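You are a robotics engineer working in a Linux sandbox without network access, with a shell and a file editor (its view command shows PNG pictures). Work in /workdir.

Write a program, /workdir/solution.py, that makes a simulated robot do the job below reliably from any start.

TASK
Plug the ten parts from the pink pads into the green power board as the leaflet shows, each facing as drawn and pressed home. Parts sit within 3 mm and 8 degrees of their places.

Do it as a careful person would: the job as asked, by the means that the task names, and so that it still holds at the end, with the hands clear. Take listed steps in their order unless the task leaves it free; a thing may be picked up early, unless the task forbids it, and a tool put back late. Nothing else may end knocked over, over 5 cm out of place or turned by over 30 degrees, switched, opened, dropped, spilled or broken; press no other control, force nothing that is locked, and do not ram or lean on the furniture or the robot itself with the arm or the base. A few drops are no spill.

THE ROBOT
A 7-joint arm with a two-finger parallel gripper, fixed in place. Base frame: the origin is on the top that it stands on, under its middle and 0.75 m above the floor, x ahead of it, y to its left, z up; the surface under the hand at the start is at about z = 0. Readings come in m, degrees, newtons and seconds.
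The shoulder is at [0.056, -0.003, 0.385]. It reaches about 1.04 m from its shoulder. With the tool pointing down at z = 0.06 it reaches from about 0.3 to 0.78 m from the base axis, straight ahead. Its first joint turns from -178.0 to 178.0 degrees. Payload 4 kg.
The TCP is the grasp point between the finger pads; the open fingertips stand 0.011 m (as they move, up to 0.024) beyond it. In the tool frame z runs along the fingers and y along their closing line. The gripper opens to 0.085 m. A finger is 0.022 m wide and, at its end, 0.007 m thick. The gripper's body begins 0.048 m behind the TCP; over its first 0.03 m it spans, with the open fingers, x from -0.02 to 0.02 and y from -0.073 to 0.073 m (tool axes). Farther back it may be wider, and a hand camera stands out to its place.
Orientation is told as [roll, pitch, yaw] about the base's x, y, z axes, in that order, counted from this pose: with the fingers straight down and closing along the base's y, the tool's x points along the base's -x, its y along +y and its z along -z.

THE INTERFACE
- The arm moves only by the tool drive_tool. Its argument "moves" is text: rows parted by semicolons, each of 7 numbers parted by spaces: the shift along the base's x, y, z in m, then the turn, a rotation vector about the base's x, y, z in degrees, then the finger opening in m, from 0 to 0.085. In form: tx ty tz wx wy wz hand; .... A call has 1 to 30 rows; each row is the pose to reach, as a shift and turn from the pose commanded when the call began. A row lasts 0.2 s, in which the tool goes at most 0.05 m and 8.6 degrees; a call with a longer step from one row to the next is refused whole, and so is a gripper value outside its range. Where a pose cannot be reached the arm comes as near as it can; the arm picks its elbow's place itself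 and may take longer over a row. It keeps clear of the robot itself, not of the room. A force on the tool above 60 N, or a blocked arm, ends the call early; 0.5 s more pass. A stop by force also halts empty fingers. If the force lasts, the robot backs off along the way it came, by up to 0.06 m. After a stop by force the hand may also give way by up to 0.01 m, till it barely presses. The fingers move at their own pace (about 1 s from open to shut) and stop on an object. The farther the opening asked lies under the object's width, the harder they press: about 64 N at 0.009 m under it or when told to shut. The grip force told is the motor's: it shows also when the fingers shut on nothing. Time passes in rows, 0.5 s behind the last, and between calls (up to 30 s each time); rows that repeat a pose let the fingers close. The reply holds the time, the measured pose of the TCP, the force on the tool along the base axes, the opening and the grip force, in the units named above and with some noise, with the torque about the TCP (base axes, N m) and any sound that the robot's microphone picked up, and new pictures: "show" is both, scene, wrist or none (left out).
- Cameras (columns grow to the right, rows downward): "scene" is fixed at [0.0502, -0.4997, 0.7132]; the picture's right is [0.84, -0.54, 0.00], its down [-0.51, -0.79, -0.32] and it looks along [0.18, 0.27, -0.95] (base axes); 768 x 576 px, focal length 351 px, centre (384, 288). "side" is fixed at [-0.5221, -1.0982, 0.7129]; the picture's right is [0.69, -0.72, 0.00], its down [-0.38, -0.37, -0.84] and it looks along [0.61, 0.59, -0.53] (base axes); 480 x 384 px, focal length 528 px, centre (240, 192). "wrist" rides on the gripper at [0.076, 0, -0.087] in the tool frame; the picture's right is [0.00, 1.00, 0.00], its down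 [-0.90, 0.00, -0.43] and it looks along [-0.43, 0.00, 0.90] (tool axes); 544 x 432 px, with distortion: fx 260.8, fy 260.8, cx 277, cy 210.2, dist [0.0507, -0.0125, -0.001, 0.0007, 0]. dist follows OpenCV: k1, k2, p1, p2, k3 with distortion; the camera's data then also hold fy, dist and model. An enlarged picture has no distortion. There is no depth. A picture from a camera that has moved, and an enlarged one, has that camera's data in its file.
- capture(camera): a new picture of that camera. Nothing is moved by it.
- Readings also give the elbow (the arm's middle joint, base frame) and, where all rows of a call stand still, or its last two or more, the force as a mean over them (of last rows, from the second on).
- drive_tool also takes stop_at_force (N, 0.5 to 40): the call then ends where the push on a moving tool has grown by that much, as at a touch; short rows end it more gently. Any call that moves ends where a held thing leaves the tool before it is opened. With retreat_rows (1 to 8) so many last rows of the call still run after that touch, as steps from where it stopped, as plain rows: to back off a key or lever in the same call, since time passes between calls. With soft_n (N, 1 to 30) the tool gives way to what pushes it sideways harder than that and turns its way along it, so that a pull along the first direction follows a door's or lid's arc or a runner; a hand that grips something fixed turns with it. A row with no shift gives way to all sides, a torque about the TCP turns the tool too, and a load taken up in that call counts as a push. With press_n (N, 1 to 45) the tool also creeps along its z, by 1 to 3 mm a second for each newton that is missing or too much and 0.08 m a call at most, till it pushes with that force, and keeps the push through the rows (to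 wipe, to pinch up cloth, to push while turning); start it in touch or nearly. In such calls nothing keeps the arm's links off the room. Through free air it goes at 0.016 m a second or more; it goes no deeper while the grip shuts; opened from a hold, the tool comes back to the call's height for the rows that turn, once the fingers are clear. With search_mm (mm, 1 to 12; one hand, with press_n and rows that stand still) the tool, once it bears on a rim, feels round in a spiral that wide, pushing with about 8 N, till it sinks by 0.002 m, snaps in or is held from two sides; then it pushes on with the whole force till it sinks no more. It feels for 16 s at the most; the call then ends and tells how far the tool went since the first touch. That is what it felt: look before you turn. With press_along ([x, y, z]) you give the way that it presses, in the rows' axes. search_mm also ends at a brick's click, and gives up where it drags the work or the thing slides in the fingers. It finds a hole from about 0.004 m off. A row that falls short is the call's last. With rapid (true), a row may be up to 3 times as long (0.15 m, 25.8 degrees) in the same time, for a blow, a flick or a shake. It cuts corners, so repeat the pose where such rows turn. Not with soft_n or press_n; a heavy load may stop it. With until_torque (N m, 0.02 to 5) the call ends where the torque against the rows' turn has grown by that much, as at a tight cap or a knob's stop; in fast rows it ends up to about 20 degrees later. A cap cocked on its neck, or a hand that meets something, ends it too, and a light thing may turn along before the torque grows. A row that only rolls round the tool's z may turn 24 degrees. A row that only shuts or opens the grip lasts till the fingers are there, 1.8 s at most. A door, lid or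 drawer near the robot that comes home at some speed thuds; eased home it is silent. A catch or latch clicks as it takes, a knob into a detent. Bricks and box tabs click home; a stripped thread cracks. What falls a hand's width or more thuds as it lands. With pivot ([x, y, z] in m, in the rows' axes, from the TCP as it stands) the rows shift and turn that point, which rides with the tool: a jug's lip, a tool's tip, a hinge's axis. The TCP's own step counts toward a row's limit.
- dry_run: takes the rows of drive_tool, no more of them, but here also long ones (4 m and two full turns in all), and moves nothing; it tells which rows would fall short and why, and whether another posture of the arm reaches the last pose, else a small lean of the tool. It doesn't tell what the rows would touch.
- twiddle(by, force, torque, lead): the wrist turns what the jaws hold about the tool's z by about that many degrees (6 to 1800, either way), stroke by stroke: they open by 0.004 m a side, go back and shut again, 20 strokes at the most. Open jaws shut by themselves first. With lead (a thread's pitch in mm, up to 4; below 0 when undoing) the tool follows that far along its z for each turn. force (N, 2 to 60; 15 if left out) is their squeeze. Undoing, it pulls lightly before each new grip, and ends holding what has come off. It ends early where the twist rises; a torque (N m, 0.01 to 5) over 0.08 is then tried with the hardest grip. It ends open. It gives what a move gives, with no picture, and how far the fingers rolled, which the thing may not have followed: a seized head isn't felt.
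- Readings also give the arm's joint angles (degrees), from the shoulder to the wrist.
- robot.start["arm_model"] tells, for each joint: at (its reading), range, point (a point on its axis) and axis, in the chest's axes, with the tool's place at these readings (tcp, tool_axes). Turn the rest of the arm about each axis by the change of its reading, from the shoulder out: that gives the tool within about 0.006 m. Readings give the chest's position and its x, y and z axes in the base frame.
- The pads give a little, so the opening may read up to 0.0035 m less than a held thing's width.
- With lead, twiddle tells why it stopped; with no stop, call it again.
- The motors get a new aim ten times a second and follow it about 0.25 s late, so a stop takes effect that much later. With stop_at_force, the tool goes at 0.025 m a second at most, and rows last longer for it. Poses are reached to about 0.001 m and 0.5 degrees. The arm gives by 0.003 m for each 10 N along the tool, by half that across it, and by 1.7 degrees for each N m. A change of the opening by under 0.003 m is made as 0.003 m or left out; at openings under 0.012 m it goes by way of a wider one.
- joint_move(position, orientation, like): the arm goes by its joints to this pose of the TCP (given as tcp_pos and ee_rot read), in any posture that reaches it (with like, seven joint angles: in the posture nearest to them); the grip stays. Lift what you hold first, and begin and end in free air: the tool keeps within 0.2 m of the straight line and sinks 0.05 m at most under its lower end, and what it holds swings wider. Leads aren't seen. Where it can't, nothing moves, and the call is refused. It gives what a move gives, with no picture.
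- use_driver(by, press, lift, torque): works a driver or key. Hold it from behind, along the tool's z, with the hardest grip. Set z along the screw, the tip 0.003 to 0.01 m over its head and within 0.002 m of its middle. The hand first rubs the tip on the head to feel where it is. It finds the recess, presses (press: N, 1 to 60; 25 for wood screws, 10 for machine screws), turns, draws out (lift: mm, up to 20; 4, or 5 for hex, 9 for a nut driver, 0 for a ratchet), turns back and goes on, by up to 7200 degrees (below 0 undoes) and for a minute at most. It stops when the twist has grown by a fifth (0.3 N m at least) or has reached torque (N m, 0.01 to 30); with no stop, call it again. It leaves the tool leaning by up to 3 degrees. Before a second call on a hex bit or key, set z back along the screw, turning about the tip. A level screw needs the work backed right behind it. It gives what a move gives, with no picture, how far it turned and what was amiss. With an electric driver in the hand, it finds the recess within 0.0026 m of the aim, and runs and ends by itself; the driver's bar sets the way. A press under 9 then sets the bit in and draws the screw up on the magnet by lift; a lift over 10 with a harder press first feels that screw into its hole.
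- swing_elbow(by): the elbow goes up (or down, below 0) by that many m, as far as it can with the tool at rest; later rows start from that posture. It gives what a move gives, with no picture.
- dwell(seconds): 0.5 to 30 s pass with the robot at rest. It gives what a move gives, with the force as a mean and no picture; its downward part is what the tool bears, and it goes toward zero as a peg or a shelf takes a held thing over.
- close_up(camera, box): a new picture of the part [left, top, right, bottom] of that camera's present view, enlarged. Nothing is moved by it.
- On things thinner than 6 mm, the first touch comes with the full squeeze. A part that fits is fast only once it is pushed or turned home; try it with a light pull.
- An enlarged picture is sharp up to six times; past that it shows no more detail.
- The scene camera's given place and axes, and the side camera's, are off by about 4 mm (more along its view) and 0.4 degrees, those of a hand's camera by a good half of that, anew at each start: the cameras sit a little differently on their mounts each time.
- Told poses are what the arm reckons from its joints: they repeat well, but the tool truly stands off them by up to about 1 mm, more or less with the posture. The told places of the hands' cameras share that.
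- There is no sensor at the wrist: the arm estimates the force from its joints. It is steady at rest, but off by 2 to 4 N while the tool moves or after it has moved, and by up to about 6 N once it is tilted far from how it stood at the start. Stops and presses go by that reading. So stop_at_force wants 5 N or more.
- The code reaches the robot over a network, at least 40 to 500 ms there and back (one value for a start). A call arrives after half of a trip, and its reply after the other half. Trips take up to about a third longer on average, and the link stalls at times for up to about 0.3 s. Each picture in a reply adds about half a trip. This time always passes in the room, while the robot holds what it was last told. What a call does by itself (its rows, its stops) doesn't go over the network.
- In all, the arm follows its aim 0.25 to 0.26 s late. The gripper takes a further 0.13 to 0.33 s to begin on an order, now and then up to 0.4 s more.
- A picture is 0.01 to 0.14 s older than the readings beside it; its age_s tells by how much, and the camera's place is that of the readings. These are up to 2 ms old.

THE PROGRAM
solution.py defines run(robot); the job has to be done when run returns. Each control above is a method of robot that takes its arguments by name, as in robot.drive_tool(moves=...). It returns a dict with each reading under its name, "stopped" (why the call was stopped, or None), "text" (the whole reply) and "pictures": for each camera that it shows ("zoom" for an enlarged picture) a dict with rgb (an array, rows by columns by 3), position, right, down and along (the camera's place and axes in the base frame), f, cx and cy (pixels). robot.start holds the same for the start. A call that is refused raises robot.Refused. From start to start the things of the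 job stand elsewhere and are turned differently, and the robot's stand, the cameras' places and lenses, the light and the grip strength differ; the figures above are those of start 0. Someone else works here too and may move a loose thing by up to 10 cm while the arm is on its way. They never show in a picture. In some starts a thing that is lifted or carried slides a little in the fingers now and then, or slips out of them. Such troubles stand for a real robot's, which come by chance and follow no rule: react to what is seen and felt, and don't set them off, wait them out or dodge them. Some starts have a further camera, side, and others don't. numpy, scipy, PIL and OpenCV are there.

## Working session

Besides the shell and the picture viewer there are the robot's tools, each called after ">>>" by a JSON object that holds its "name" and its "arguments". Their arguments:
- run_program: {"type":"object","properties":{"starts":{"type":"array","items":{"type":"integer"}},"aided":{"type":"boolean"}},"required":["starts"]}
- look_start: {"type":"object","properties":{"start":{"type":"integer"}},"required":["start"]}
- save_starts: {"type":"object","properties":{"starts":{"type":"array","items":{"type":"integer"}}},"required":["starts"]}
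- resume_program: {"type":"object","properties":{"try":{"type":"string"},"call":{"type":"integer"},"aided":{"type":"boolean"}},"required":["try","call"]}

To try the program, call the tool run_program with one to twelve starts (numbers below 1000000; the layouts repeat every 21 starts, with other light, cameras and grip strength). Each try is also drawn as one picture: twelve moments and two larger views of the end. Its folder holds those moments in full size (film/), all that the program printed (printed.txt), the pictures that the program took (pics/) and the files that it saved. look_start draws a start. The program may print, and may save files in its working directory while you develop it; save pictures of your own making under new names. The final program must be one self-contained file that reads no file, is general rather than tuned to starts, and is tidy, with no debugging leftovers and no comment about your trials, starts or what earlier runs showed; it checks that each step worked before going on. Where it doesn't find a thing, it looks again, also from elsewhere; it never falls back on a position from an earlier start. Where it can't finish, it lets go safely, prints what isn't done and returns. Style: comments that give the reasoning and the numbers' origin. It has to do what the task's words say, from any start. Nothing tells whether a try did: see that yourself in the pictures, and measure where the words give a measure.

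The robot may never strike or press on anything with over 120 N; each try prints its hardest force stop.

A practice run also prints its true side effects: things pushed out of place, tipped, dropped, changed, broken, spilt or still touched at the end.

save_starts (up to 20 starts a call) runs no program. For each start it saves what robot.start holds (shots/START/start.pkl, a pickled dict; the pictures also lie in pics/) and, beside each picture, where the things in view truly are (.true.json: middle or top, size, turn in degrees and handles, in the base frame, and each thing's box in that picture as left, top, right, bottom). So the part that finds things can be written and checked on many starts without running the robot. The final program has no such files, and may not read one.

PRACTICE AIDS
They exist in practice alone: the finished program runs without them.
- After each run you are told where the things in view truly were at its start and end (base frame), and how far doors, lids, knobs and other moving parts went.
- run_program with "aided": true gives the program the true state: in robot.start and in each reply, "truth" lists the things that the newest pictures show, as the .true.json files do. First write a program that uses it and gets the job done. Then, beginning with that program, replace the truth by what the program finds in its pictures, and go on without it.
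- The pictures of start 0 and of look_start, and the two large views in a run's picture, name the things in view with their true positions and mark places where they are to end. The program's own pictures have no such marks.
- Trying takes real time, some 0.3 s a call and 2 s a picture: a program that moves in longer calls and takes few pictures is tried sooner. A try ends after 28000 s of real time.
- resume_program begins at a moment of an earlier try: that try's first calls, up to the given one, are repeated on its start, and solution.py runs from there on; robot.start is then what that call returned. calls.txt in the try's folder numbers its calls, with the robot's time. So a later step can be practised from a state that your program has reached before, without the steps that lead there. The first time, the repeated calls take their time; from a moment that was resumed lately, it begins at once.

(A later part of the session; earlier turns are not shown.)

```bash
cd /workdir && cat src/a_geom.py src/b_shape.py src/c_space.py
```

```text
import functools
import itertools

import cv2
import numpy as np
from scipy.ndimage import gaussian_filter
from scipy.optimize import least_squares
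from scipy.spatial.transform import Rotation

# ----------------------------------------------------------------------------
# Poses: 4 x 4 matrices, in mm
# ----------------------------------------------------------------------------

EX, EY, EZ = np.eye(3)


def pose(R=np.eye(3), p=(0, 0, 0)):
    T = np.eye(4)
    T[:3, :3], T[:3, 3] = R, p
    return T


def shift(p):
    return pose(p=p)


def unit(v):
    return v / np.maximum(np.linalg.norm(v, axis=-1, keepdims=True), 1e-9)


def turn(axis, degrees):
    return Rotation.from_rotvec(unit(np.asarray(axis, float)) * np.radians(degrees)).as_matrix()


def rotvec(R):
    return Rotation.from_matrix(R).as_rotvec()


def angle(R):
    return np.degrees(np.arccos(np.clip((np.trace(R[:3, :3]) - 1) / 2, -1, 1)))


def inv(T):
    return pose(T[:3, :3].T, -T[:3, :3].T @ T[:3, 3])


def carry(T, points):
    return np.asarray(points, float) @ T[:3, :3].T + T[:3, 3]


def nudged(T, step):
    """T shifted by step[:3] and turned about its own origin by step[3:] (radians, outer axes)."""
    return pose(Rotation.from_rotvec(step[3:]).as_matrix() @ T[:3, :3], T[:3, 3] + step[:3])


def difference(T, T0):
    """The step that nudges T0 to T."""
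    return np.r_[T[:3, 3] - T0[:3, 3], rotvec(T[:3, :3] @ T0[:3, :3].T)]


def heading(v):
    return np.degrees(np.arctan2(v[1], v[0]))


def squared_up(R):
    return Rotation.from_matrix(R).as_matrix()


# ----------------------------------------------------------------------------
# Shapes made of coloured boxes, and fitting their edges to pictures
# ----------------------------------------------------------------------------

def box(x, y, z, colour, radius=0.0):
    """A box from its three spans; a span of no length makes it a print on a face."""
    return np.array([x[0], y[0], z[0]], float), np.array([x[1], y[1], z[1]], float), colour, radius


def span(middle, length):
    return middle - length / 2, middle + length / 2


def entry(lo, hi, origin, rays):
    """For each ray and box, how many ray lengths from the origin it enters (inf: never)."""
    scale = (1 / np.where(np.abs(rays) < 1e-9, 1e-9, rays)).astype(np.float32)
    near, far = np.float32(0), np.float32(np.inf)
    for k in range(3):
        a = np.float32(lo[:, k] - origin[k]) * scale[..., k, None]
        b = np.float32(hi[:, k] - origin[k]) * scale[..., k, None]
        near, far = np.maximum(near, np.minimum(a, b)), np.minimum(far, np.maximum(a, b))
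    return np.where(near <= far, near, np.inf)


class Shape:
    def __init__(self, boxes, pitch=1.0):
        self.boxes = boxes
        self.lo, self.hi = (np.array([b[i] for b in boxes]) for i in (0, 1))
        self.solid = (self.hi - self.lo).min(1) > 0
        self.size = self.hi.max(0) - self.lo.min(0)
        self.middle = (self.hi.max(0) + self.lo.min(0)) / 2
        self.corners = np.array([c for lo, hi in zip(self.lo[self.solid], self.hi[self.solid])
                                 for c in itertools.product(*zip(lo, hi))])
        rows = []
        for index, (lo, hi, _, radius) in enumerate(boxes):
            for k, i, j in ((0, 1, 2), (1, 2, 0), (2, 0, 1)):
                count = int((hi[k] - lo[k]) / pitch + 0.27)
                sides = [(-1, 1) if hi[a] > lo[a] else (0,) for a in (i, j)]
                for si, sj in itertools.product(*sides):
                    n1, n2 = np.eye(3)[i] * si, np.eye(3)[j] * sj
                    core = (lo + hi) / 2 + (n1 + n2) * ((hi - lo) / 2 - radius)
                    for t in (np.arange(count) + 0.5) / max(count, 1) - 0.5:
                        rows.append(np.r_[core + np.eye(3)[k] * t * (hi[k] - lo[k] - 2 * radius),
                                          np.eye(3)[k], n1, n2, radius, index])
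        rows = np.array(rows)
        self.core, self.way, self.n1, self.n2 = (rows[:, a:a + 3] for a in (0, 3, 6, 9))
        self.radius, self.owner = rows[:, 12:13], rows[:, 13].astype(int)
        # Prints are known to be lighter (+1) or darker (-1) than what surrounds them.
        light = np.array([1 if b[2] in ("white", "yellow") else -1 for b in boxes])
        self.tone = (light * ~self.solid)[self.owner]

    def hides(self, eye, points, owner=None):
        """Which points lie behind one of the boxes (other than their own) for that eye."""
        rays = points - eye
        first = entry(self.lo[self.solid] + 0.03, self.hi[self.solid] - 0.03, eye, rays)
        if owner is not None:
            first[owner[:, None] == np.flatnonzero(self.solid)] = np.inf
        return first.min(1) < 1 - 0.05 / np.linalg.norm(rays, axis=1)

    def hit(self, eye, rays):
        """The first box along each ray, and how far it is (inf: none). Prints lie on top of their face."""
        far = entry(self.lo, self.hi, eye, rays)
        return (far * (1 - 1e-4 * ~self.solid)).argmin(-1), far.min(-1)

    def aspects(self):
        """For 400 directions of view: 90 points spread over what shows, their boxes, and the area."""
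        z = np.linspace(-0.9975, 0.9975, 400)
        spiral = np.arange(400) * np.pi * (3 - np.sqrt(5))
        ways = np.c_[np.sqrt(1 - z * z) * np.cos(spiral), np.sqrt(1 - z * z) * np.sin(spiral), z]
        scatter = (np.arange(500)[:, None] * [0.7548777, 0.5698403]) % 1  # fills a square evenly
        points, boxes, areas = [], [], []
        for way in ways:
            across = unit(np.cross(way, EZ))
            plane = np.array([across, np.cross(way, across)])
            flat = (self.corners - self.middle) @ plane.T
            eye = self.middle + 1000 * way
            rays = self.middle + (flat.min(0) + scatter * np.ptp(flat, axis=0)) @ plane - eye
            first, far = self.hit(eye, rays)
            shown = np.flatnonzero(np.isfinite(far))
            some = np.resize(shown, 90)
            points.append(eye + rays[some] * far[some, None] - self.middle)
            boxes.append(first[some])
            areas.append(np.ptp(flat, axis=0).prod() * len(shown) / len(rays))
        return np.float32(ways), np.float32(points), np.array(boxes), np.array(areas)

    def edges(self, eye):
        """Points on all edges as they appear from the eye, and which of them show."""
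        sight = eye - self.core
        f1, f2 = (sight * self.n1).sum(1) > 0, (sight * self.n2).sum(1) > 0
        # A rounded edge appears at its crest between two seen faces, else where the sight grazes it.
        crest = unit(self.n1 + self.n2)
        graze = unit(np.cross(self.way, sight))
        graze *= np.sign((graze * crest).sum(1, keepdims=True))
        points = self.core + self.radius * np.where((f1 & f2)[:, None], crest, graze)
        shown = f1 | f2 | ~self.solid[self.owner]
        shown[shown] = ~self.hides(eye, points[shown], self.owner[shown])
        return points, shown


class View:
    """One picture, undistorted, with its camera's pose T (right, down, along)."""

    def __init__(self, picture, T=None):
        self.rgb, self.f = np.ascontiguousarray(picture["rgb"], np.uint8), picture["f"]
        self.centre = np.array([picture["cx"], picture["cy"]]) - 0.5
        if picture.get("dist") is not None:
            K = np.array([[self.f, 0, self.centre[0]], [0, self.f, self.centre[1]], [0, 0, 1]])
            self.rgb = cv2.undistort(self.rgb, K, np.array(picture["dist"], float))
        axes = np.array([picture[k] for k in ("right", "down", "along")], float).T
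        self.T = pose(squared_up(axes), 1000 * np.array(picture["position"], float)) if T is None else T
        self.size = np.array(self.rgb.shape[1::-1])
        # Colour gradients as a tensor, relative to the brightness so that shaded edges count too.
        soft = cv2.GaussianBlur(self.rgb.astype(np.float32), (0, 0), 1.0)
        level = cv2.GaussianBlur(soft.mean(2), (0, 0), 2.0)[..., None] + 40
        gx, gy = (cv2.Sobel(soft, cv2.CV_32F, a, 1 - a, scale=1 / 8) / level for a in (1, 0))
        self.tensor = np.dstack([(gx * gx).sum(2), (gx * gy).sum(2), (gy * gy).sum(2)])
        self.slope = np.dstack([gx.sum(2), gy.sum(2)])

    def project(self, points):
        c = carry(inv(self.T), points)
        return self.f * c[..., :2] / np.maximum(c[..., 2:], 1) + self.centre

    def rays(self, pixels):
        flat = (np.asarray(pixels, float) - self.centre) / self.f
        return np.concatenate([flat, np.ones_like(flat[..., :1])], -1) @ self.T[:3, :3].T

    def on_level(self, pixels, z):
        rays = self.rays(pixels)
        return self.T[:3, 3] + rays * (z - self.T[2, 3]) / np.minimum(rays[..., 2:], -1e-3)

    def inside(self, pixels, border=0):
        return ((pixels >= border) & (pixels <= self.size - 1 - border)).all(-1)


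def sample(image, pixels):
    return cv2.remap(image, np.float32(pixels), None, cv2.INTER_LINEAR)


class Matches:
    """For each visible edge point of a shape, the picture's four best edges along its normal."""

    def __init__(self, shape, T, view, reach, others=()):
        eye = view.T[:3, 3]
        points, shown = shape.edges(carry(inv(T), eye))
        world = carry(T, points)
        shown &= view.inside(view.project(world), 4)
        for other, where in others:
            back = inv(where)
            shown[shown] = ~other.hides(carry(back, eye), carry(back, world[shown]))
        self.view, self.index = view, np.flatnonzero(shown)
        self.points, world = points[shown], world[shown]
        self.pixels = view.project(world)
        self.grain = np.maximum(carry(inv(view.T), world)[:, 2], 1) / view.f  # mm per pixel
        along = view.project(world + shape.way[shown] @ T[:3, :3].T) - self.pixels
        # Foreshortened edges crowd their points; weigh them by their length in the picture.
        self.length = np.minimum(np.linalg.norm(along, axis=1) * self.grain, 1)
        along = unit(along)
        self.normal = along[:, ::-1] * [1, -1]
        self.offset = self.strength = np.zeros((0, 4))
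        if not len(world):
            return
        most = int(np.clip(reach / np.median(self.grain), 4, 40))
        steps = np.arange(-most - 1, most + 2)
        line = self.pixels[:, None] + steps[:, None] * self.normal[:, None]
        J = sum(sample(view.tensor, line + s * along[:, None]) for s in (-2, 0, 2)) / 3
        nx, ny = self.normal[:, :1], self.normal[:, 1:]
        across = J[..., 0] * nx * nx + 2 * J[..., 1] * nx * ny + J[..., 2] * ny * ny
        # Edges that run more than about 25 degrees off the expected way cancel out here.
        value = np.sqrt(np.maximum(across - 4 * (J[..., 0] + J[..., 2] - across), 0))
        outward = view.project(world + 0.1 * (shape.n1 + shape.n2)[shown] @ T[:3, :3].T) - self.pixels
        rise = self.normal * (-shape.tone[shown] * (outward * self.normal).sum(1))[:, None]
        value *= (sample(view.slope, line) * rise[:, None]).sum(2) >= 0
        a, b, c = value[:, :-2], value[:, 1:-1], value[:, 2:]
        peak = np.where((b > a) & (b >= c), b, 0)
        place = steps[1:-1] + np.clip((c - a) / (2 * np.maximum(2 * b - a - c, 1e-9)), -0.5, 0.5)
        strength = peak ** 2 / (peak ** 2 + 0.025 ** 2)  # camera grain stays under 0.01
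        best = np.argsort(-strength * (1 - 0.5 * np.abs(place) / most), axis=1)[:, :4]
        self.offset = np.take_along_axis(place, best, 1)
        self.strength = np.take_along_axis(strength, best, 1)

    def gaps(self, T, blur):
        """Gap (mm) from each point to its likely edge, its weight, and how well an edge is met."""
        moved = ((self.view.project(carry(T, self.points)) - self.pixels) * self.normal).sum(1)
        gap = (self.offset - moved[:, None]) * self.grain[:, None]
        blur = np.maximum(blur, 0.8 * self.grain)[:, None]
        near = self.strength * np.exp(-0.5 * (gap / blur) ** 2)
        total = near.sum(1)
        return ((near * gap).sum(1) / (total + 1e-9), self.length * total / (total + 0.25),
                near.max(1, initial=0))

    def slopes(self, T):
        """How each point moves along its normal (mm) as T is nudged."""
        arm = self.points @ T[:3, :3].T
        c = carry(inv(self.view.T), arm + T[:3, 3])
        pull = np.c_[self.normal, -(self.normal * c[:, :2]).sum(1) / c[:, 2]] @ self.view.T[:3, :3].T
        return np.c_[pull, np.cross(arm, pull)]


def fit(shape, T, views, reaches=(2.5, 1.2, 0.6), prior=None, others=()):
    """Pull a shape's pose onto the edges in the views, searching within each reach (mm) in turn.

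    prior is a pose and its 6 x 6 inverse covariance. Returns the pose, the share of the visible
    edges that were met, and the inverse covariance that the pictures alone give.
    """
    damping = np.diag([0.3] * 3 + [30] * 3)
    for reach in reaches:
        found = [Matches(shape, T, view, reach, others) for view in views]
        for blur in reach * np.array([0.5, 0.4, 0.3, 0.25, 0.2]):
            H, g = np.zeros((6, 6)), np.zeros(6)
            for m in found:
                gap, weight, _ = m.gaps(T, blur)
                J = m.slopes(T)
                # Neighbouring points err alike, so each counts as if it were good to 0.3 mm only.
                H += J.T * weight @ J / 0.3 ** 2
                g += J.T @ (weight * gap) / 0.3 ** 2
            held, pull = (0, 0) if prior is None else (prior[1], prior[1] @ difference(prior[0], T))
            T = nudged(T, np.linalg.solve(H + held + damping, g + pull))
    met = sum((m.gaps(T, 0.2)[2] * m.length).sum() for m in found)
    return T, met / (sum(m.length.sum() for m in found) + 5), H


# ----------------------------------------------------------------------------
# Solids: turned boxes, as arrays of (three axes, middle, half sizes), for clearances
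# ----------------------------------------------------------------------------

def solids(*spans):
    spans = np.sort(np.array(spans, float).reshape(-1, 3, 2), axis=2)
    return np.concatenate([np.tile(np.eye(3), (len(spans), 1, 1)), spans.mean(2)[:, None],
                           np.ptp(spans, axis=2)[:, None] / 2], axis=1)


def placed(T, boxes):
    boxes = boxes.copy()
    boxes[:, :4] = boxes[:, :4] @ T[:3, :3].T
    boxes[:, 3] += T[:3, 3]
    return boxes


def clearance(A, B, shifts=np.zeros((1, 3)), enough=12.0):
    """Least gap between the solids A, moved by each shift, and the solids B; below 0 they overlap.

    The gap is the widest along the 15 axes that can part two boxes, and is told up to `enough`.
    """
    middle = shifts.mean(0)
    apart = A[:, None, 3] + middle - B[None, :, 3]
    outside = np.maximum(np.abs(np.einsum("abk,bik->abi", apart, B[:, :3])) - B[:, 4], 0)
    radius = np.linalg.norm(A[:, 4], axis=1) + np.linalg.norm(shifts - middle, axis=1).max()
    i, j = np.nonzero(np.linalg.norm(outside, axis=2) < radius[:, None] + enough)
    a, b = A[i], B[j]
    crossed = unit(np.cross(a[:, :3, None], b[:, None, :3]).reshape(-1, 9, 3))
    axes = np.concatenate([a[:, :3], b[:, :3], crossed], axis=1)
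    depth = sum((np.abs(axes @ c[:, :3].transpose(0, 2, 1)) * c[:, None, 4]).sum(2) for c in (a, b))
    depth[np.linalg.norm(axes, axis=2) < 0.5] = np.inf
    gaps = np.abs(axes @ (a[:, 3] - b[:, 3])[..., None] + axes @ shifts.T) - depth[..., None]
    return gaps.max(1).min(0, initial=enough)


def fingertip(gap):
    """How far the tips stand beyond the TCP: each finger swings on a link 57.5 mm long."""
    return np.sqrt(57.5 ** 2 - (gap / 2 - 5.5) ** 2) - 33.3


def finger_spans(gap):
    tip, y = fingertip(gap), gap / 2
    return [spans for s in (1, -1) for spans in (
        ((-11, 11), (s * y, s * (y + 7.4)), (tip - 38, tip)),
        ((-8, 8), (s * (y + 7), s * (y + 14)), (tip - 44, tip - 6)),
        ((-15, 15), (s * (y + 1), s * (y + 34)), (tip - 56, tip - 43)))]


def hand(gap):
    """Fingers, links, body, cable box, camera, vision module and wrist, in the tool frame.

    The sizes are read off square-on pictures; all but the fingers have about 4 mm to spare.
    """
    tip, y = fingertip(gap), gap / 2
    return solids(*finger_spans(gap),
                  ((-23, 23), span(0, 2 * min(y + 49, 78)), (tip - 72, tip - 55)),
                  ((-24, 24), span(0, 132 + 0.3 * gap), (-104, tip - 70)),
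                  ((-43, 43), (-46, 46), (-150, -99)),
                  ((-58, -28), (-24, 24), (-135, -81)),
                  ((60, 101), (-19, 19), (-130, -80)),
                  ((0, 88), (-54, 54), (-185, -128)),
                  ((-49, 49), (-49, 49), (-358, -150)))
```

```bash
cd /workdir && cat src/d_models.py src/f_sight.py
```

```text
# ----------------------------------------------------------------------------
# The things of the job. All sizes are measured from enlarged pictures.
# ----------------------------------------------------------------------------

PITCH = 2.54  # of the pin headers
PCB_TOP, PAD_TOP, SEAT_TOP = 22.0, 6.0, 17.0  # above the bench


def pin_row(count, y):
    return [box(span(0, count * PITCH), span(y, 2.5), (0, 2.5), "black", 0.1)] + [
        box(span((i - (count - 1) / 2) * PITCH, 0.64), span(y, 0.64), (-6, 0), "gold") for i in range(count)]


class Kind:
    """A kind of part, in the axes that it has on the board and from the face that meets its socket.

    holds are the blocks that the fingers may close on, each with its axis and a cost; crown is where
    a finger presses it home; tells are the colours by which it is first noticed.
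    """

    def __init__(self, name, boxes, holds, crown, tells, reversible=False):
        self.name, self.shape, self.crown, self.tells = name, Shape(boxes), np.array(crown, float), tells
        self.holds = [(axis, np.array(block, float), cost) for axis, block, cost in holds]
        self.turns = [np.eye(4), pose(turn(EZ, 180))][:1 + reversible]
        self.plug_length = -self.shape.lo[:, 2].min()
        self.radius = np.linalg.norm(self.shape.size) / 2
        # For clearances, all the pins count as one block.
        lo, hi = self.shape.lo[self.shape.solid], self.shape.hi[self.shape.solid]
        pins = hi[:, 2] <= 0
        self.solids = solids(*np.dstack([lo[~pins], hi[~pins]]), np.c_[lo[pins].min(0), hi[pins].max(0)])


CONTROLLER = Kind("controller", pin_row(15, 7.62) + pin_row(15, -7.62) + [
    box((-22, 22), (-9, 9), (2.5, 4.1), "navy", 0.2),
    box((-23.7, -15.4), (-4.5, 4.5), (4.1, 8.1), "yellow", 0.6),
    box((-13.5, -10.5), (-2, 2), (4.1, 6.1), "white", 0.1),
    box((-8.5, -3.5), (-2.5, 2.5), (4.1, 5.1), "black", 0.1),
    box((-0.6, 16.4), (-6, 6), (4.1, 7.0), "metal", 0.2)],
    holds=[(1, ((-10, 10), (-9, 9), (0, 4.1)), 0), (0, ((-23.7, 22), (-4, 4), (2.5, 4.1)), 1.5)],
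    crown=(1, 0, 7), tells=("navy", "yellow"))

DISPLAY = Kind("display", pin_row(7, 11.5) + pin_row(4, -11.5) + [
    box((-17, 17), (-14, 14), (2.5, 4.1), "white", 0.2),
    box((-15.5, 15.5), (-12, 8), (4.1, 8.0), "black", 0.3),
    box((-9, 9), (9, 12.8), (4.1, 5.3), "yellow", 0.2)],
    holds=[(0, ((-17, 17), (-5, 5), (2.5, 4.1)), 0), (1, ((-5, 5), (-14, 14), (2.5, 4.1)), 0.5)],
    crown=(0, 0, 8), tells=("black", "white", "yellow"))

DRIVER = Kind("driver", pin_row(8, 6.35) + pin_row(8, -6.35) + [
    box((-10.2, 10.2), (-7.8, 7.8), (2.5, 4.1), "purple", 0.2),
    box((-9.9, -5.4), (-4.5, 4.5), (4.1, 7.6), "yellow", 0.4)] + [
    box((-3.5, 7.5), span(2.57 * i, 1.05), (4.1, 14.9), "metal") for i in range(-2, 3)],
    holds=[(1, ((-3.5, 7.5), (-5.7, 5.7), (4.1, 14.9)), 0), (0, ((-3.5, 7.5), (-5.7, 5.7), (4.1, 14.9)), 0.3),
           (0, ((-10.2, 10.2), (-7.8, 7.8), (0, 4.1)), 0.3), (1, ((-8, 8), (-7.8, 7.8), (0, 4.1)), 0.5)],
    crown=(2, 0, 14.9), tells=("purple", "yellow"))

RADIO = Kind("radio", pin_row(6, 0) + [
    box((-10, 10), (0.4, 2.0), (2.5, 32.5), "teal", 0.2),
    box((-7.9, 7.9), (-2.7, 0.4), (7.6, 22.5), "metal", 0.2)],
    holds=[(1, ((-7.9, 7.9), (-2.7, 2.0), (7.6, 22.5)), 0), (0, ((-10, 10), (0.4, 2.0), (8, 28)), 1)],
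    crown=(0, 1.2, 32.5), tells=("teal",))

RELAY = Kind("relay", [
    box((-11, 11), (-7.5, 7.5), (0, 24), "black", 0.7),
    box((-11.2, -6.4), (-7.6, 7.6), (13.7, 24.2), "white", 0.3),
    box((-6.4, -5.2), (-5.5, 5.5), (24, 24), "white")] + [
    box(span(-7, 0.8), span(y, 4), (-8, 0), "metal") for y in (-2.8, 2.8)] + [
    box(span(x, 4), span(0, 0.8), (-8, 0), "metal") for x in (1, 6)],
    holds=[(1, ((-8, 8), (-7.6, 7.6), (3, 21)), 0), (0, ((-11.2, 11), (-5, 5), (3, 21)), 0),
           (2, ((-7, 7), (-2, 2), (-8, 24.2)), 3)],
    crown=(0, 0, 24.2), tells=("black", "white"))


def fuse(colour):
    return Kind(f"{colour} fuse", [
        box((-9.25, 9.25), (-1.95, 1.95), (0, 10), colour, 0.4),
        box((-9.55, 9.55), (-2.6, 2.6), (10, 12.5), colour, 0.4)] + [
        box(span(x, 5.3), span(0, 0.8), (-6.3, 0), "metal") for x in (-4.65, 4.65)],
        holds=[(1, ((-7, 7), (-2.6, 2.6), (3, 12.5)), 0), (0, ((-9.55, 9.55), (-2, 2), (3, 12.5)), 0.2),
               (2, ((-7, 7), (-0.4, 0.4), (-6.3, 12.5)), 3)],
        crown=(0, 0, 12.5), tells=(colour,), reversible=True)


BLUE_FUSE, RED_FUSE = fuse("blue"), fuse("red")

PLUG = Kind("terminal plug", [
    box((-10.5, 10.5), (-6.5, 6.5), (0, 15), "green", 0.6),
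    box((-9.5, 9.5), (-3, 3), (-7, 0), "green", 0.3)] + [
    box(span(x, 3.2), (-6.5, -6.5), span(6, 3.2), "black") for x in (-7.5, -2.5, 2.5, 7.5)],
    holds=[(0, ((-10.5, 10.5), (-5, 5), (2, 14)), 0), (1, ((-8, 8), (-6.5, 6.5), (2, 14)), 0),
           (2, ((-7, 7), (-3, 3), (-7, 15)), 1)],
    crown=(0, 0, 15), tells=("green",))


class Socket:
    """A place on the board, in the board's axes: x to the reader's right, y away, z up from the PCB."""

    def __init__(self, label, kind, x, y, outline, boxes):
        self.label, self.kind = label, kind
        self.home = shift((x, y, max(hi[2] for _, hi, _, _ in boxes)))
        (w, h), line = np.subtract(outline, (0.2, 0.35)), 0.7
        boxes = boxes + [box(span(0, w + line), span(0, h + line), (0, 0), "white"),
                         box(span(0, w - line), span(0, h - line), (0, 0), "board")]
        self.boxes = [(lo + (x, y, 0), hi + (x, y, 0), *rest) for lo, hi, *rest in boxes]


def headers(*rows):
    return [box(span(0, count * PITCH + 0.9), span(y, 3.25), (0, 8.5), "black", 0.1) for count, y in rows]


RELAY_BASE = [box(span(0, 22.2), span(0, 15.1), (0, 9), "grey", 0.5),
              box(span(-7, 1.5), span(0, 11), (9, 9), "black"), box(span(3.5, 10), span(0, 1.5), (9, 9), "black")]
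FUSE_HOLDER = [box(span(0, 20), span(0, 6.2), (0, 9), "black", 0.3)] + [
    box(span(x, 6.9), span(0, 1.85), (9, 9), "yellow") for x in (-4.6, 4.6)]
WELL = [b for s in (1, -1) for b in (box(span(0, 19.5), span(4.05 * s, 1.6), (0, 9), "green", 0.1),
                                     box(span(10.55 * s, 1.6), span(0, 9.7), (0, 9), "green", 0.1))]

# In the leaflet's order. The parts' axes are chosen so that each faces as drawn when they match the
# board's: yellow and white ends to the left, the display's yellow strip away from the reader, the
# radio's shield and the plug's wire holes towards the reader.
SOCKETS = [Socket("MCU", CONTROLLER, -62, 30, (48, 23), headers((15, 7.62), (15, -7.62))),
           Socket("DISPLAY", DISPLAY, -62, -28, (38, 32), headers((7, 11.5), (4, -11.5))),
           Socket("DRIVE A", DRIVER, -8, 32, (26, 21), headers((8, 6.35), (8, -6.35))),
           Socket("DRIVE B", DRIVER, -8, -28, (26, 21), headers((8, 6.35), (8, -6.35))),
           Socket("RADIO", RADIO, 34, 44, (24, 10), headers((6, 0))),
           Socket("RELAY 1", RELAY, 34, 2, (26, 19), RELAY_BASE),
           Socket("RELAY 2", RELAY, 34, -40, (26, 19), RELAY_BASE),
           Socket("15 A", BLUE_FUSE, 78, 4, (26, 12), FUSE_HOLDER),
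           Socket("10 A", RED_FUSE, 78, 42, (26, 12), FUSE_HOLDER),
           Socket("POWER", PLUG, 78, -40, (26, 15), WELL)]

BOARD = Shape([box(span(0, 200), span(0, 124), (-1.6, 0), "board")]
              + [b for socket in SOCKETS for b in socket.boxes], pitch=2.0)


# ----------------------------------------------------------------------------
# Finding a part's pose from its colours
# ----------------------------------------------------------------------------

# Colours of well lit faces, in a picture that is balanced so that the pads come out as PINK.
PINK = (170, 118, 138)
PAINTS = dict(black=(48, 50, 52), white=(200, 202, 200), yellow=(200, 175, 40), navy=(40, 82, 160),
              purple=(85, 50, 135), teal=(35, 115, 125), blue=(55, 110, 205), red=(215, 48, 45),
              green=(85, 175, 78), gold=(170, 120, 40), metal=(170, 172, 170))
SURE = 2.0  # the most that one pixel may say for or against a colour (a log of odds)
BINS = (48, 48, 16)


def colour_bins(rgb):
    """Bin by the logs of red / green, blue / green and brightness: shade shifts only the last."""
    r, g, b = np.moveaxis(np.log(np.minimum(rgb, 300) + 12), -1, 0)  # the 12 calms the grain of dark pixels
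    index = [(r - g + 1.2) / 3, (b - g + 1.6) / 3, (np.maximum(np.maximum(r, g), b) - 2.6) / 3.2]
    return np.ravel_multi_index([(v * n).astype(int) for v, n in zip(index, BINS)], BINS, mode="clip")


def density(rgb, blur):
    counts = np.bincount(colour_bins(rgb).ravel(), minlength=np.prod(BINS)).reshape(BINS)
    return gaussian_filter(counts / max(counts.sum(), 1), blur, mode="nearest").ravel()


@functools.cache
def paint_densities():
    """How each paint may look: from deep shade to full light, tinged by the pads, with a sheen."""
    chance, n = np.random.default_rng(0), 20000
    shade = np.exp(chance.uniform(np.log(0.3), np.log(1.3), (n, 1)))
    tinge = 1 + chance.uniform(0, 1, (n, 1)) * np.clip(1 - shade, 0, 1) * [0.3, -0.15, -0.05]
    sheen = chance.exponential(40, (n, 1)) * (chance.random((n, 1)) < 0.15)
    return np.array([density(np.array(paint) * shade * tinge + sheen, (1.2, 1.2, 0.8)) for paint in PAINTS.values()])


class Evidence:
    """What each pixel of a view says for each paint, against the colours that surround the target.

    Pixels within `radius` of the target do not count as surroundings; those that show one of the
    other shapes say nothing.
    """

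    def __init__(self, view, balance, target, radius=0, others=()):
        self.view, self.eye = view, view.T[:3, 3]
        depth = carry(inv(view.T), target)[2]
        self.scale = max(round(0.4 * view.f / depth), 1)  # pixels of about 0.4 mm are fine enough
        self.grain = self.scale * depth / view.f
        w, h = view.size // self.scale
        rgb = cv2.resize(view.rgb[:h * self.scale, :w * self.scale], (w, h), interpolation=cv2.INTER_AREA) * balance
        self.pixels = (np.dstack(np.meshgrid(np.arange(w), np.arange(h))) + 0.5) * self.scale - 0.5
        self.hidden = np.zeros((h, w), bool)
        for shape, T in others:
            rows, columns, _ = self.covered(shape, T)
            self.hidden[rows, columns] = True
        far = np.linalg.norm(self.pixels - view.project(target), axis=2) * depth / view.f > radius
        around = rgb[far & ~self.hidden][::3]
        usual = density(np.concatenate([around * shade for shade in (1, 1, 0.7, 0.5, 0.35)]), (0.8, 0.8, 0.8))
        odds = (paint_densities() + 1e-5) / (usual + 4e-5)
        odds[-2:] = 0.5 + 0.5 * odds[-2:]  # gold and bare metal often mirror their surroundings
        self.says = np.float32(np.clip(np.log(odds), -SURE, SURE)).T[colour_bins(rgb)]
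        self.says[self.hidden] = 0
        self.says[[0, -1]] = self.says[:, [0, -1]] = 0

    def covered(self, shape, T):
        """The rows and columns that a shape covers, and which of its boxes shows there."""
        corners = self.view.project(carry(T, shape.corners)) / self.scale
        (left, top), (right, bottom) = np.clip([corners.min(0), corners.max(0) + 2], 0, 1e4).astype(int)
        back = inv(T)
        first, far = shape.hit(carry(back, self.eye), self.view.rays(self.pixels[top:bottom, left:right]) @ back[:3, :3].T)
        rows, columns = np.nonzero(np.isfinite(far))
        return rows + top, columns + left, first[rows, columns]

    def rate(self, shape, T):
        """How much of a shape's picture (mm2) has the right colours, less how much has wrong ones; and its area."""
        rows, columns, boxes = self.covered(shape, T)
        paints = paint_numbers(shape)[boxes]
        counts = np.where(paints < len(PAINTS) - 2, 1, 0.3) * ~self.hidden[rows, columns]
        return np.array([self.says[rows, columns, paints].sum() / SURE, counts.sum()]) * self.grain ** 2

    def rate_many(self, shape, R, middles):
        """The first figure of rate, roughly, for many turns and places of the shape's middle."""
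        ways, points, boxes, areas = shape.aspects
        aspect = (np.float32(np.einsum("nij,ni->nj", R, self.eye - middles)) @ ways.T).argmax(1)
        back = inv(self.view.T)
        c = points[aspect] @ np.float32(back[:3, :3] @ R).transpose(0, 2, 1) + np.float32(carry(back, middles))[:, None]
        h, w, n = self.says.shape
        column, row = (np.clip((c[..., k] / c[..., 2] * self.view.f + self.view.centre[k] + 0.5) / self.scale,
                               0, most - 1).astype(int) for k, most in enumerate((w, h)))
        said = self.says.ravel()[(row * w + column) * n + paint_numbers(shape)[boxes][aspect]]
        return said.mean(1) * areas[aspect] / SURE


def paint_numbers(shape):
    return np.array([list(PAINTS).index(b[2]) for b in shape.boxes])


def guesses(kind, evidence, T, spread, most=6):
    """Distinct likely poses near T, by hill climbing from many random ones.

    spread holds, as rows, the shifts (mm) and turns (radians) by which the pose may be off; turns
    of a radian or more mean that the part may lie any way up.
    """
    shape, chance = kind.shape, np.random.default_rng(0)
    tumbled = np.abs(spread[:, 3:]).max() >= 1
    middle = carry(T, shape.middle)

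    def rate(R, p):
        return sum(e.rate_many(shape, R, p) for e in evidence)

    def shaken(R, p, mm, degrees):
        sizes = np.maximum(np.linalg.norm(spread[:, :3], axis=1) / mm, np.linalg.norm(spread[:, 3:], axis=1) / np.radians(degrees))
        steps = chance.normal(size=(len(p), len(spread))) @ (spread / np.maximum(sizes, 1)[:, None])
        return Rotation.from_rotvec(steps[:, 3:]).as_matrix() @ R, p + steps[:, :3]

    def fresh(count, mm):
        R, p = shaken(T[:3, :3], np.tile(middle, (count, 1)), mm, 360)
        return Rotation.random(count, chance).as_matrix() if tumbled else R, p

    R, p = fresh(3000, 100)
    score = rate(R, p)
    if tumbled:  # once the place is roughly known, spend the guesses on the turn
        middle = np.median(p[np.argsort(-score)[:40]], axis=0)
        R, p = fresh(8000, 2)
        score = rate(R, p)
    for keep, apart, rounds, mm, degrees in ((500, 0, 12, 1.2, 8), (120, 15, 25, 0.7, 5), (24, 25, 50, 0.3, 2.5), (most, 25, 0, 0, 0)):
        order = np.argsort(-score)[:500 if tumbled else 100]
        likeness = np.max([np.einsum("aij,bij->ab", R[order] @ S[:3, :3], R[order]) for S in kind.turns], axis=0)
        repeats = np.triu(likeness > 1 + 2 * np.cos(np.radians(apart if tumbled else apart / 4)), 1).any(0)
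        order = order[~repeats][:keep]
        R, p, score = R[order], p[order], score[order]
        for _ in range(rounds):
            new_R, new_p = shaken(R, p, mm, degrees)
            new = rate(new_R, new_p)
            better = new > score
            R[better], p[better], score[better] = new_R[better], new_p[better], new[better]
    return [pose(r, c - r @ shape.middle) for r, c, s in zip(R, p, score) if s >= score[0] - 0.3 * abs(score[0])]


def best_fit(kind, evidence, poses, prior=None, others=()):
    """Fit each pose to the edges and keep the best: the pose, its colour match and its share of edges met."""
    results = []
    for T in poses:
        T, share, _ = fit(kind.shape, T, [e.view for e in evidence], (2, 1.2, 0.6), prior, others)
        right, area = sum(e.rate(kind.shape, T) for e in evidence)
        results.append((T, right, right / (area + 20), share))
    most = max(max(abs(r[1]) for r in results), 1)
    T, _, match, share = max(results, key=lambda r: r[1] / most + r[3])
    return T, match, share


def anyhow(mm):
    return np.diag([mm, mm, mm, 3, 3, 3.0])
```

```bash
cd /workdir && cat src/e_arm.py
```

```text
# ----------------------------------------------------------------------------
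# The arm
# ----------------------------------------------------------------------------

class Mishap(Exception):
    """A step did not work; the job looks again and tries anew."""


class Slipped(Mishap):
    """The part has left the fingers."""


TOOL_DOWN = np.diag([-1.0, 1.0, -1.0])
CAMERA = pose(np.array([[0, 1, 0], [-0.9026, 0, -0.4305], [-0.4305, 0, 0.9026]]).T, (76, 0, -87))
# The camera sees the fingertips 34 degrees off the tool's axis; a sight at 11 degrees is well clear of them.
SIGHT = turn(EY, -11) @ EZ


class Joints:
    """Forward and inverse kinematics, from the arm's own description. Angles in radians."""

    # Degrees kept from each joint's end stop, so that the short straight moves never meet one.
    SPARE = np.array([8, 6, 8, 2, 10, 4, 10])

    def __init__(self, start):
        model = start["arm_model"]
        chest = pose(np.array(start["chest axes"]).T, 1000 * np.array(start["chest position"]))
        self.at, self.limits = np.radians(model["at"]), np.radians(model["range"])
        self.points = carry(chest, 1000 * np.array(model["point"]))
        self.axes = unit(np.array(model["axis"]) @ chest[:3, :3].T)
        self.tool = chest @ pose(squared_up(np.array(model["tool_axes"]).T), 1000 * np.array(model["tcp"]))
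        upright, points, _ = self.forward(np.zeros(7))
        self.shoulder, self.upright = np.r_[points[0, :2], points[1, 2]], upright[:3, :3]
        self.upper, self.fore, self.hand = np.diff([*points[1::2, 2], upright[2, 3]])

    def forward(self, q):
        """The tool's pose, and a point on each joint's axis with that axis."""
        T, points, axes = np.eye(4), [], []
        turns = Rotation.from_rotvec(self.axes * (q - self.at)[:, None]).as_matrix()
        for R, point, axis in zip(turns, self.points, self.axes):
            points.append(carry(T, point))
            axes.append(T[:3, :3] @ axis)
            T = T @ pose(R, point - R @ point)
        return T @ self.tool, np.array(points), np.array(axes)

    def follow(self, q, T):
        """The posture nearest to q that reaches T, or None."""
        for _ in range(10):
            now, points, axes = self.forward(q)
            error = difference(T, now) * [1, 1, 1, 300, 300, 300]
            if np.abs(error).max() < 0.3:
                return q if (self.room(q) > self.SPARE / 2).all() else None
            J = np.c_[np.cross(axes, now[:3, 3] - points), 300 * axes].T
            q = q + J.T @ np.linalg.solve(J @ J.T + 10 * np.eye(6), error)
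        return None

    def room(self, q):
        return np.degrees(np.minimum(q - self.limits[:, 0], self.limits[:, 1] - q))

    def best(self, T, near=None):
        """The easiest posture for T and its cost (inf: out of reach), taking the links as straight."""
        reach = T[:3, 3] - self.hand * T[:3, 2] - self.shoulder
        d = np.linalg.norm(reach)
        bend = (d * d - self.upper ** 2 - self.fore ** 2) / (2 * self.upper * self.fore)
        if not -1 < bend < 0.95:  # an elbow straighter than 18 degrees moves the tool poorly
            return None, np.inf
        # The elbow lies on a circle about the line from shoulder to wrist; keep it on the upper half.
        swing = np.radians(np.arange(-60, 61, 5.0))[:, None]
        out = (d * d + self.upper ** 2 - self.fore ** 2) / (2 * d)
        aside = unit(np.cross(reach, EZ))
        elbow = reach * out / d + np.sqrt(self.upper ** 2 - out ** 2) * (
            np.cos(swing) * np.cross(aside, reach / d) + np.sin(swing) * aside)
        z3, z4 = elbow / self.upper, (reach - elbow) / self.fore
        hinge = unit(np.cross(z3, z4))

        def euler(M):
            return np.stack([np.arctan2(M[:, 1, 2], M[:, 0, 2]), np.arccos(np.clip(M[:, 2, 2], -1, 1)),
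                             np.arctan2(M[:, 2, 1], -M[:, 2, 0])], 1)

        shoulder = euler(np.stack([np.cross(hinge, z3), hinge, z3], 2)) * [1, 1, -1]
        wrist = euler(np.stack([np.cross(hinge, z4), hinge, z4], 1) @ T[:3, :3] @ self.upright.T) * [-1, 1, -1]
        q = np.concatenate([np.c_[shoulder, np.full(len(swing), np.arccos(bend)), w]
                            for w in (wrist, wrist * [1, -1, 1] + [np.pi, 0, np.pi])])
        q = (q + np.pi) % (2 * np.pi) - np.pi
        room = self.room(q)
        cost = np.tile(swing[:, 0], 2) ** 2 + (np.maximum(1 - room / 30, 0) ** 2).sum(1) + 0.5 * (q[:, 5] < 0)
        if near is not None:
            cost += 0.04 * ((q - near) ** 2).sum(1)
        cost[(room < self.SPARE).any(1)] = np.inf
        return q[cost.argmin()], cost.min()

    def posture(self, T, near=None):
        q, cost = self.best(T, near)
        return self.follow(q, T) if np.isfinite(cost) else None

    def bulk(self, q, carried):
        """The solids of the forearm, and of all that the tool carries, in this posture."""
        T, points, axes = self.forward(q)
        along = unit(points[5] - points[3])
        across = unit(np.cross(axes[3], along))
        forearm = pose(np.array([across, np.cross(along, across), along]).T, points[3])
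        return np.concatenate([placed(T, carried), placed(forearm, solids(((-52, 52), (-60, 60), (-50, self.fore))))])


class Arm:
    """The robot's controls in mm and poses. T is the tool as measured, aim as last commanded."""

    def __init__(self, robot):
        self.robot, self.joints = robot, Joints(robot.start)
        self.lens = robot.start["pictures"]["wrist"]
        self.camera = CAMERA
        self.snapped = False
        self.note(robot.start)
        self.aim, self.opening = self.T, min(self.gap, 85)

    def note(self, reply):
        self.T = pose(Rotation.from_euler("xyz", reply["ee_rot"], degrees=True).as_matrix() @ TOOL_DOWN,
                      1000 * np.array(reply["tcp_pos"]))
        self.q, self.gap = np.radians(reply["joint angles"]), 1000 * reply["finger_gap"]
        self.force, self.squeeze = np.array(reply["force"]), reply["gripper_force"]
        heard = [line for line in reply["text"].splitlines() if line.startswith("heard")]
        self.snapped |= any(word in line for line in heard for word in ("snap", "click"))
        self.stopped = reply["stopped"]
        if self.stopped:
            self.aim = self.T
            if "left the tool" in self.stopped:
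                raise Slipped("the part slipped out of the fingers")

    def glide(self, T, pace=20.0, opening=None, **options):
        """Go straight to T at `pace` mm a row; tells whether the move ran to its end."""
        self.opening = self.opening if opening is None else opening
        step = difference(T, self.aim) * [1, 1, 1, *[180 / np.pi] * 3]
        count = int(np.clip(np.ceil(max(np.linalg.norm(step[:3]) / pace, np.linalg.norm(step[3:]) / 5)), 1, 28))
        shares = np.minimum(np.arange(1, count + 2) / count, 1)  # a last row at rest lets the arm settle
        rows = [np.r_[share * step[:3] / 1000, share * step[3:], self.opening / 1000] for share in shares]
        try:
            reply = self.robot.drive_tool(moves="; ".join(" ".join(f"{v:.5f}" for v in row) for row in rows), **options)
        except self.robot.Refused as refusal:
            raise Mishap(f"a move was refused: {refusal}")
        self.aim = T
        self.note(reply)
        return not self.stopped

    def settle(self, T, within=0.35):
        """Go to T in free air, and take out what the joints' friction leaves of the way."""
        self.glide(T)
        for _ in range(3):
            error = difference(T, self.T)
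            if np.linalg.norm(error[:3]) < within:
                return
            if np.linalg.norm(error[:3]) > 4:
                raise Mishap("the tool fell short of its place")
            self.glide(nudged(self.aim, 0.8 * error))

    def grip(self, opening):
        self.opening = float(np.clip(opening, 0, 85))
        self.note(self.robot.drive_tool(moves=f"0 0 0 0 0 0 {self.opening / 1000:.4f}"))

    def is_clear(self, postures, carried, obstacles, margin):
        """Whether the way through these postures keeps the margin, or what its ends allow."""
        way = [postures[0]]
        for a, b in zip(postures, postures[1:]):
            # No point of the hand is farther than these levers (mm) from each joint.
            count = int(np.abs(b - a) @ [700, 700, 500, 500, 300, 350, 110] / 25) + 2
            way += list(np.linspace(a, b, count)[1:])
        ends = [clearance(self.joints.bulk(q, carried), obstacles, enough=margin)[0] for q in (way[0], way[-1])]
        chunks = (np.concatenate([self.joints.bulk(q, carried) for q in way[first::4]]) for first in range(min(4, len(way))))
        return all(clearance(chunk, obstacles, enough=margin)[0] > min(ends) - 1.5 for chunk in chunks)

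    def route(self, goal, carried, obstacles):
        """Postures that lead to the goal through free air, as low and as straight as will do."""
        ends = [self.joints.forward(q)[0] for q in (self.q, goal)]
        chance = np.random.default_rng(0)
        for lift, detours in ((0, 0), (25, 0), (60, 2), (120, 10), (0, 30), (200, 30), (60, 100)):
            a, b = (self.joints.follow(q, shift(lift * EZ) @ T) for q, T in zip((self.q, goal), ends))
            a, b = self.q if a is None else a, goal if b is None else b
            # A detour leans the upper arm back and opens the elbow, which raises the hand.
            bends = chance.normal([0, -0.3, 0, -0.3, 0, 0.2, 0], [0.25, 0.2, 0.2, 0.3, 0.2, 0.4, 0.3], (detours, 7))
            for bend in [np.zeros(7), *sorted(bends, key=np.linalg.norm)]:
                way = [self.q, a, (a + b) / 2 + bend, b, goal]
                if (self.joints.room(way[2]) > 1).all() and self.is_clear(way, carried, obstacles, 12):
                    return way if bend.any() else [self.q, a, b, goal]
        raise Mishap("no clear way for the arm")

    def travel(self, goal, obstacles, load=solids()):
        """Go to a posture by the joints, in legs so short that the robot keeps to the checked way."""
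        way = self.route(goal, np.concatenate([hand(self.gap), load]), obstacles)
        for a, b in zip(way, way[1:]):
            legs = int(np.ceil((np.abs(b - a) / np.radians([40, 25, 40, 40, 60, 45, 120])).max() - 0.01))
            for q in np.linspace(a, b, legs + 1)[1:]:
                T = self.joints.forward(q)[0]
                try:
                    reply = self.robot.joint_move(
                        position=(T[:3, 3] / 1000).tolist(), like=np.degrees(q).tolist(),
                        orientation=Rotation.from_matrix(T[:3, :3] @ TOOL_DOWN).as_euler("xyz", degrees=True).tolist())
                except self.robot.Refused as refusal:
                    raise Mishap(f"a move was refused: {refusal}")
                self.aim = T
                self.note(reply)
                if self.stopped:
                    raise Mishap(f"the arm was stopped: {self.stopped}")

    def face(self, target, distance, obstacles, taken=(), screens=solids(), load=solids()):
        """Bring the camera to where it sees the target past the screens, from another side than those taken."""
        options = []
        for slant, azimuth in itertools.product((14, 26, 38), range(0, 360, 30)):
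            outward = turn(EZ, azimuth) @ turn(EY, slant)
            apart = min((np.degrees(np.arccos(min(outward[:, 2] @ unit(eye - target), 1))) for eye in taken), default=90)
            beam = placed(pose(outward, target), solids(((-4, 4), (-4, 4), (10, distance))))
            # Views 40 degrees apart fix the depth about as well as the other two directions.
            fault = max(40 - apart, 0) / 8 + abs(slant - 26) / 40 + (8 - clearance(beam, screens, enough=8)[0]) / 6
            for yaw in range(0, 360, 30):
                R = turn(EZ, yaw) @ TOOL_DOWN
                R = turn(np.cross(outward[:, 2], R @ SIGHT), np.degrees(np.arccos(-outward[:, 2] @ R @ SIGHT))) @ R
                T = pose(R, target + distance * outward[:, 2] - R @ CAMERA[:3, 3])
                q, cost = self.joints.best(T, self.q)
                if np.isfinite(cost):
                    options.append((fault + cost + 0.15 * np.abs(q - self.q).sum(), T))
        carried = np.concatenate([hand(self.gap), load])
        for _, T in sorted(options, key=lambda option: option[0]):
            q = self.joints.posture(T, self.q)
            if q is not None and clearance(self.joints.bulk(q, carried), obstacles)[0] > 11:
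                return self.travel(q, obstacles, load)
        raise Mishap("no place to look from")

    def look(self, target, width):
        """A picture from the hand camera, enlarged to show `width` mm across at the target."""
        x, y, z = carry(inv(self.T @ self.camera), target)
        whole = np.array(self.lens["rgb"].shape[1::-1], float)
        size = np.clip(width * self.lens["f"] / z / whole[0], 1 / 6, 0.95) * whole
        middle = self.lens["f"] * np.array([x, y]) / z + [self.lens["cx"], self.lens["cy"]]
        corner = np.clip(middle - size / 2, 0, whole - size)
        reply = self.robot.close_up(camera="wrist", box=np.r_[corner, corner + size].tolist())
        # The camera's place is taken from the tool's, so that what it sees is right for the fingers.
        return View(reply["pictures"]["zoom"], self.T @ self.camera)
```

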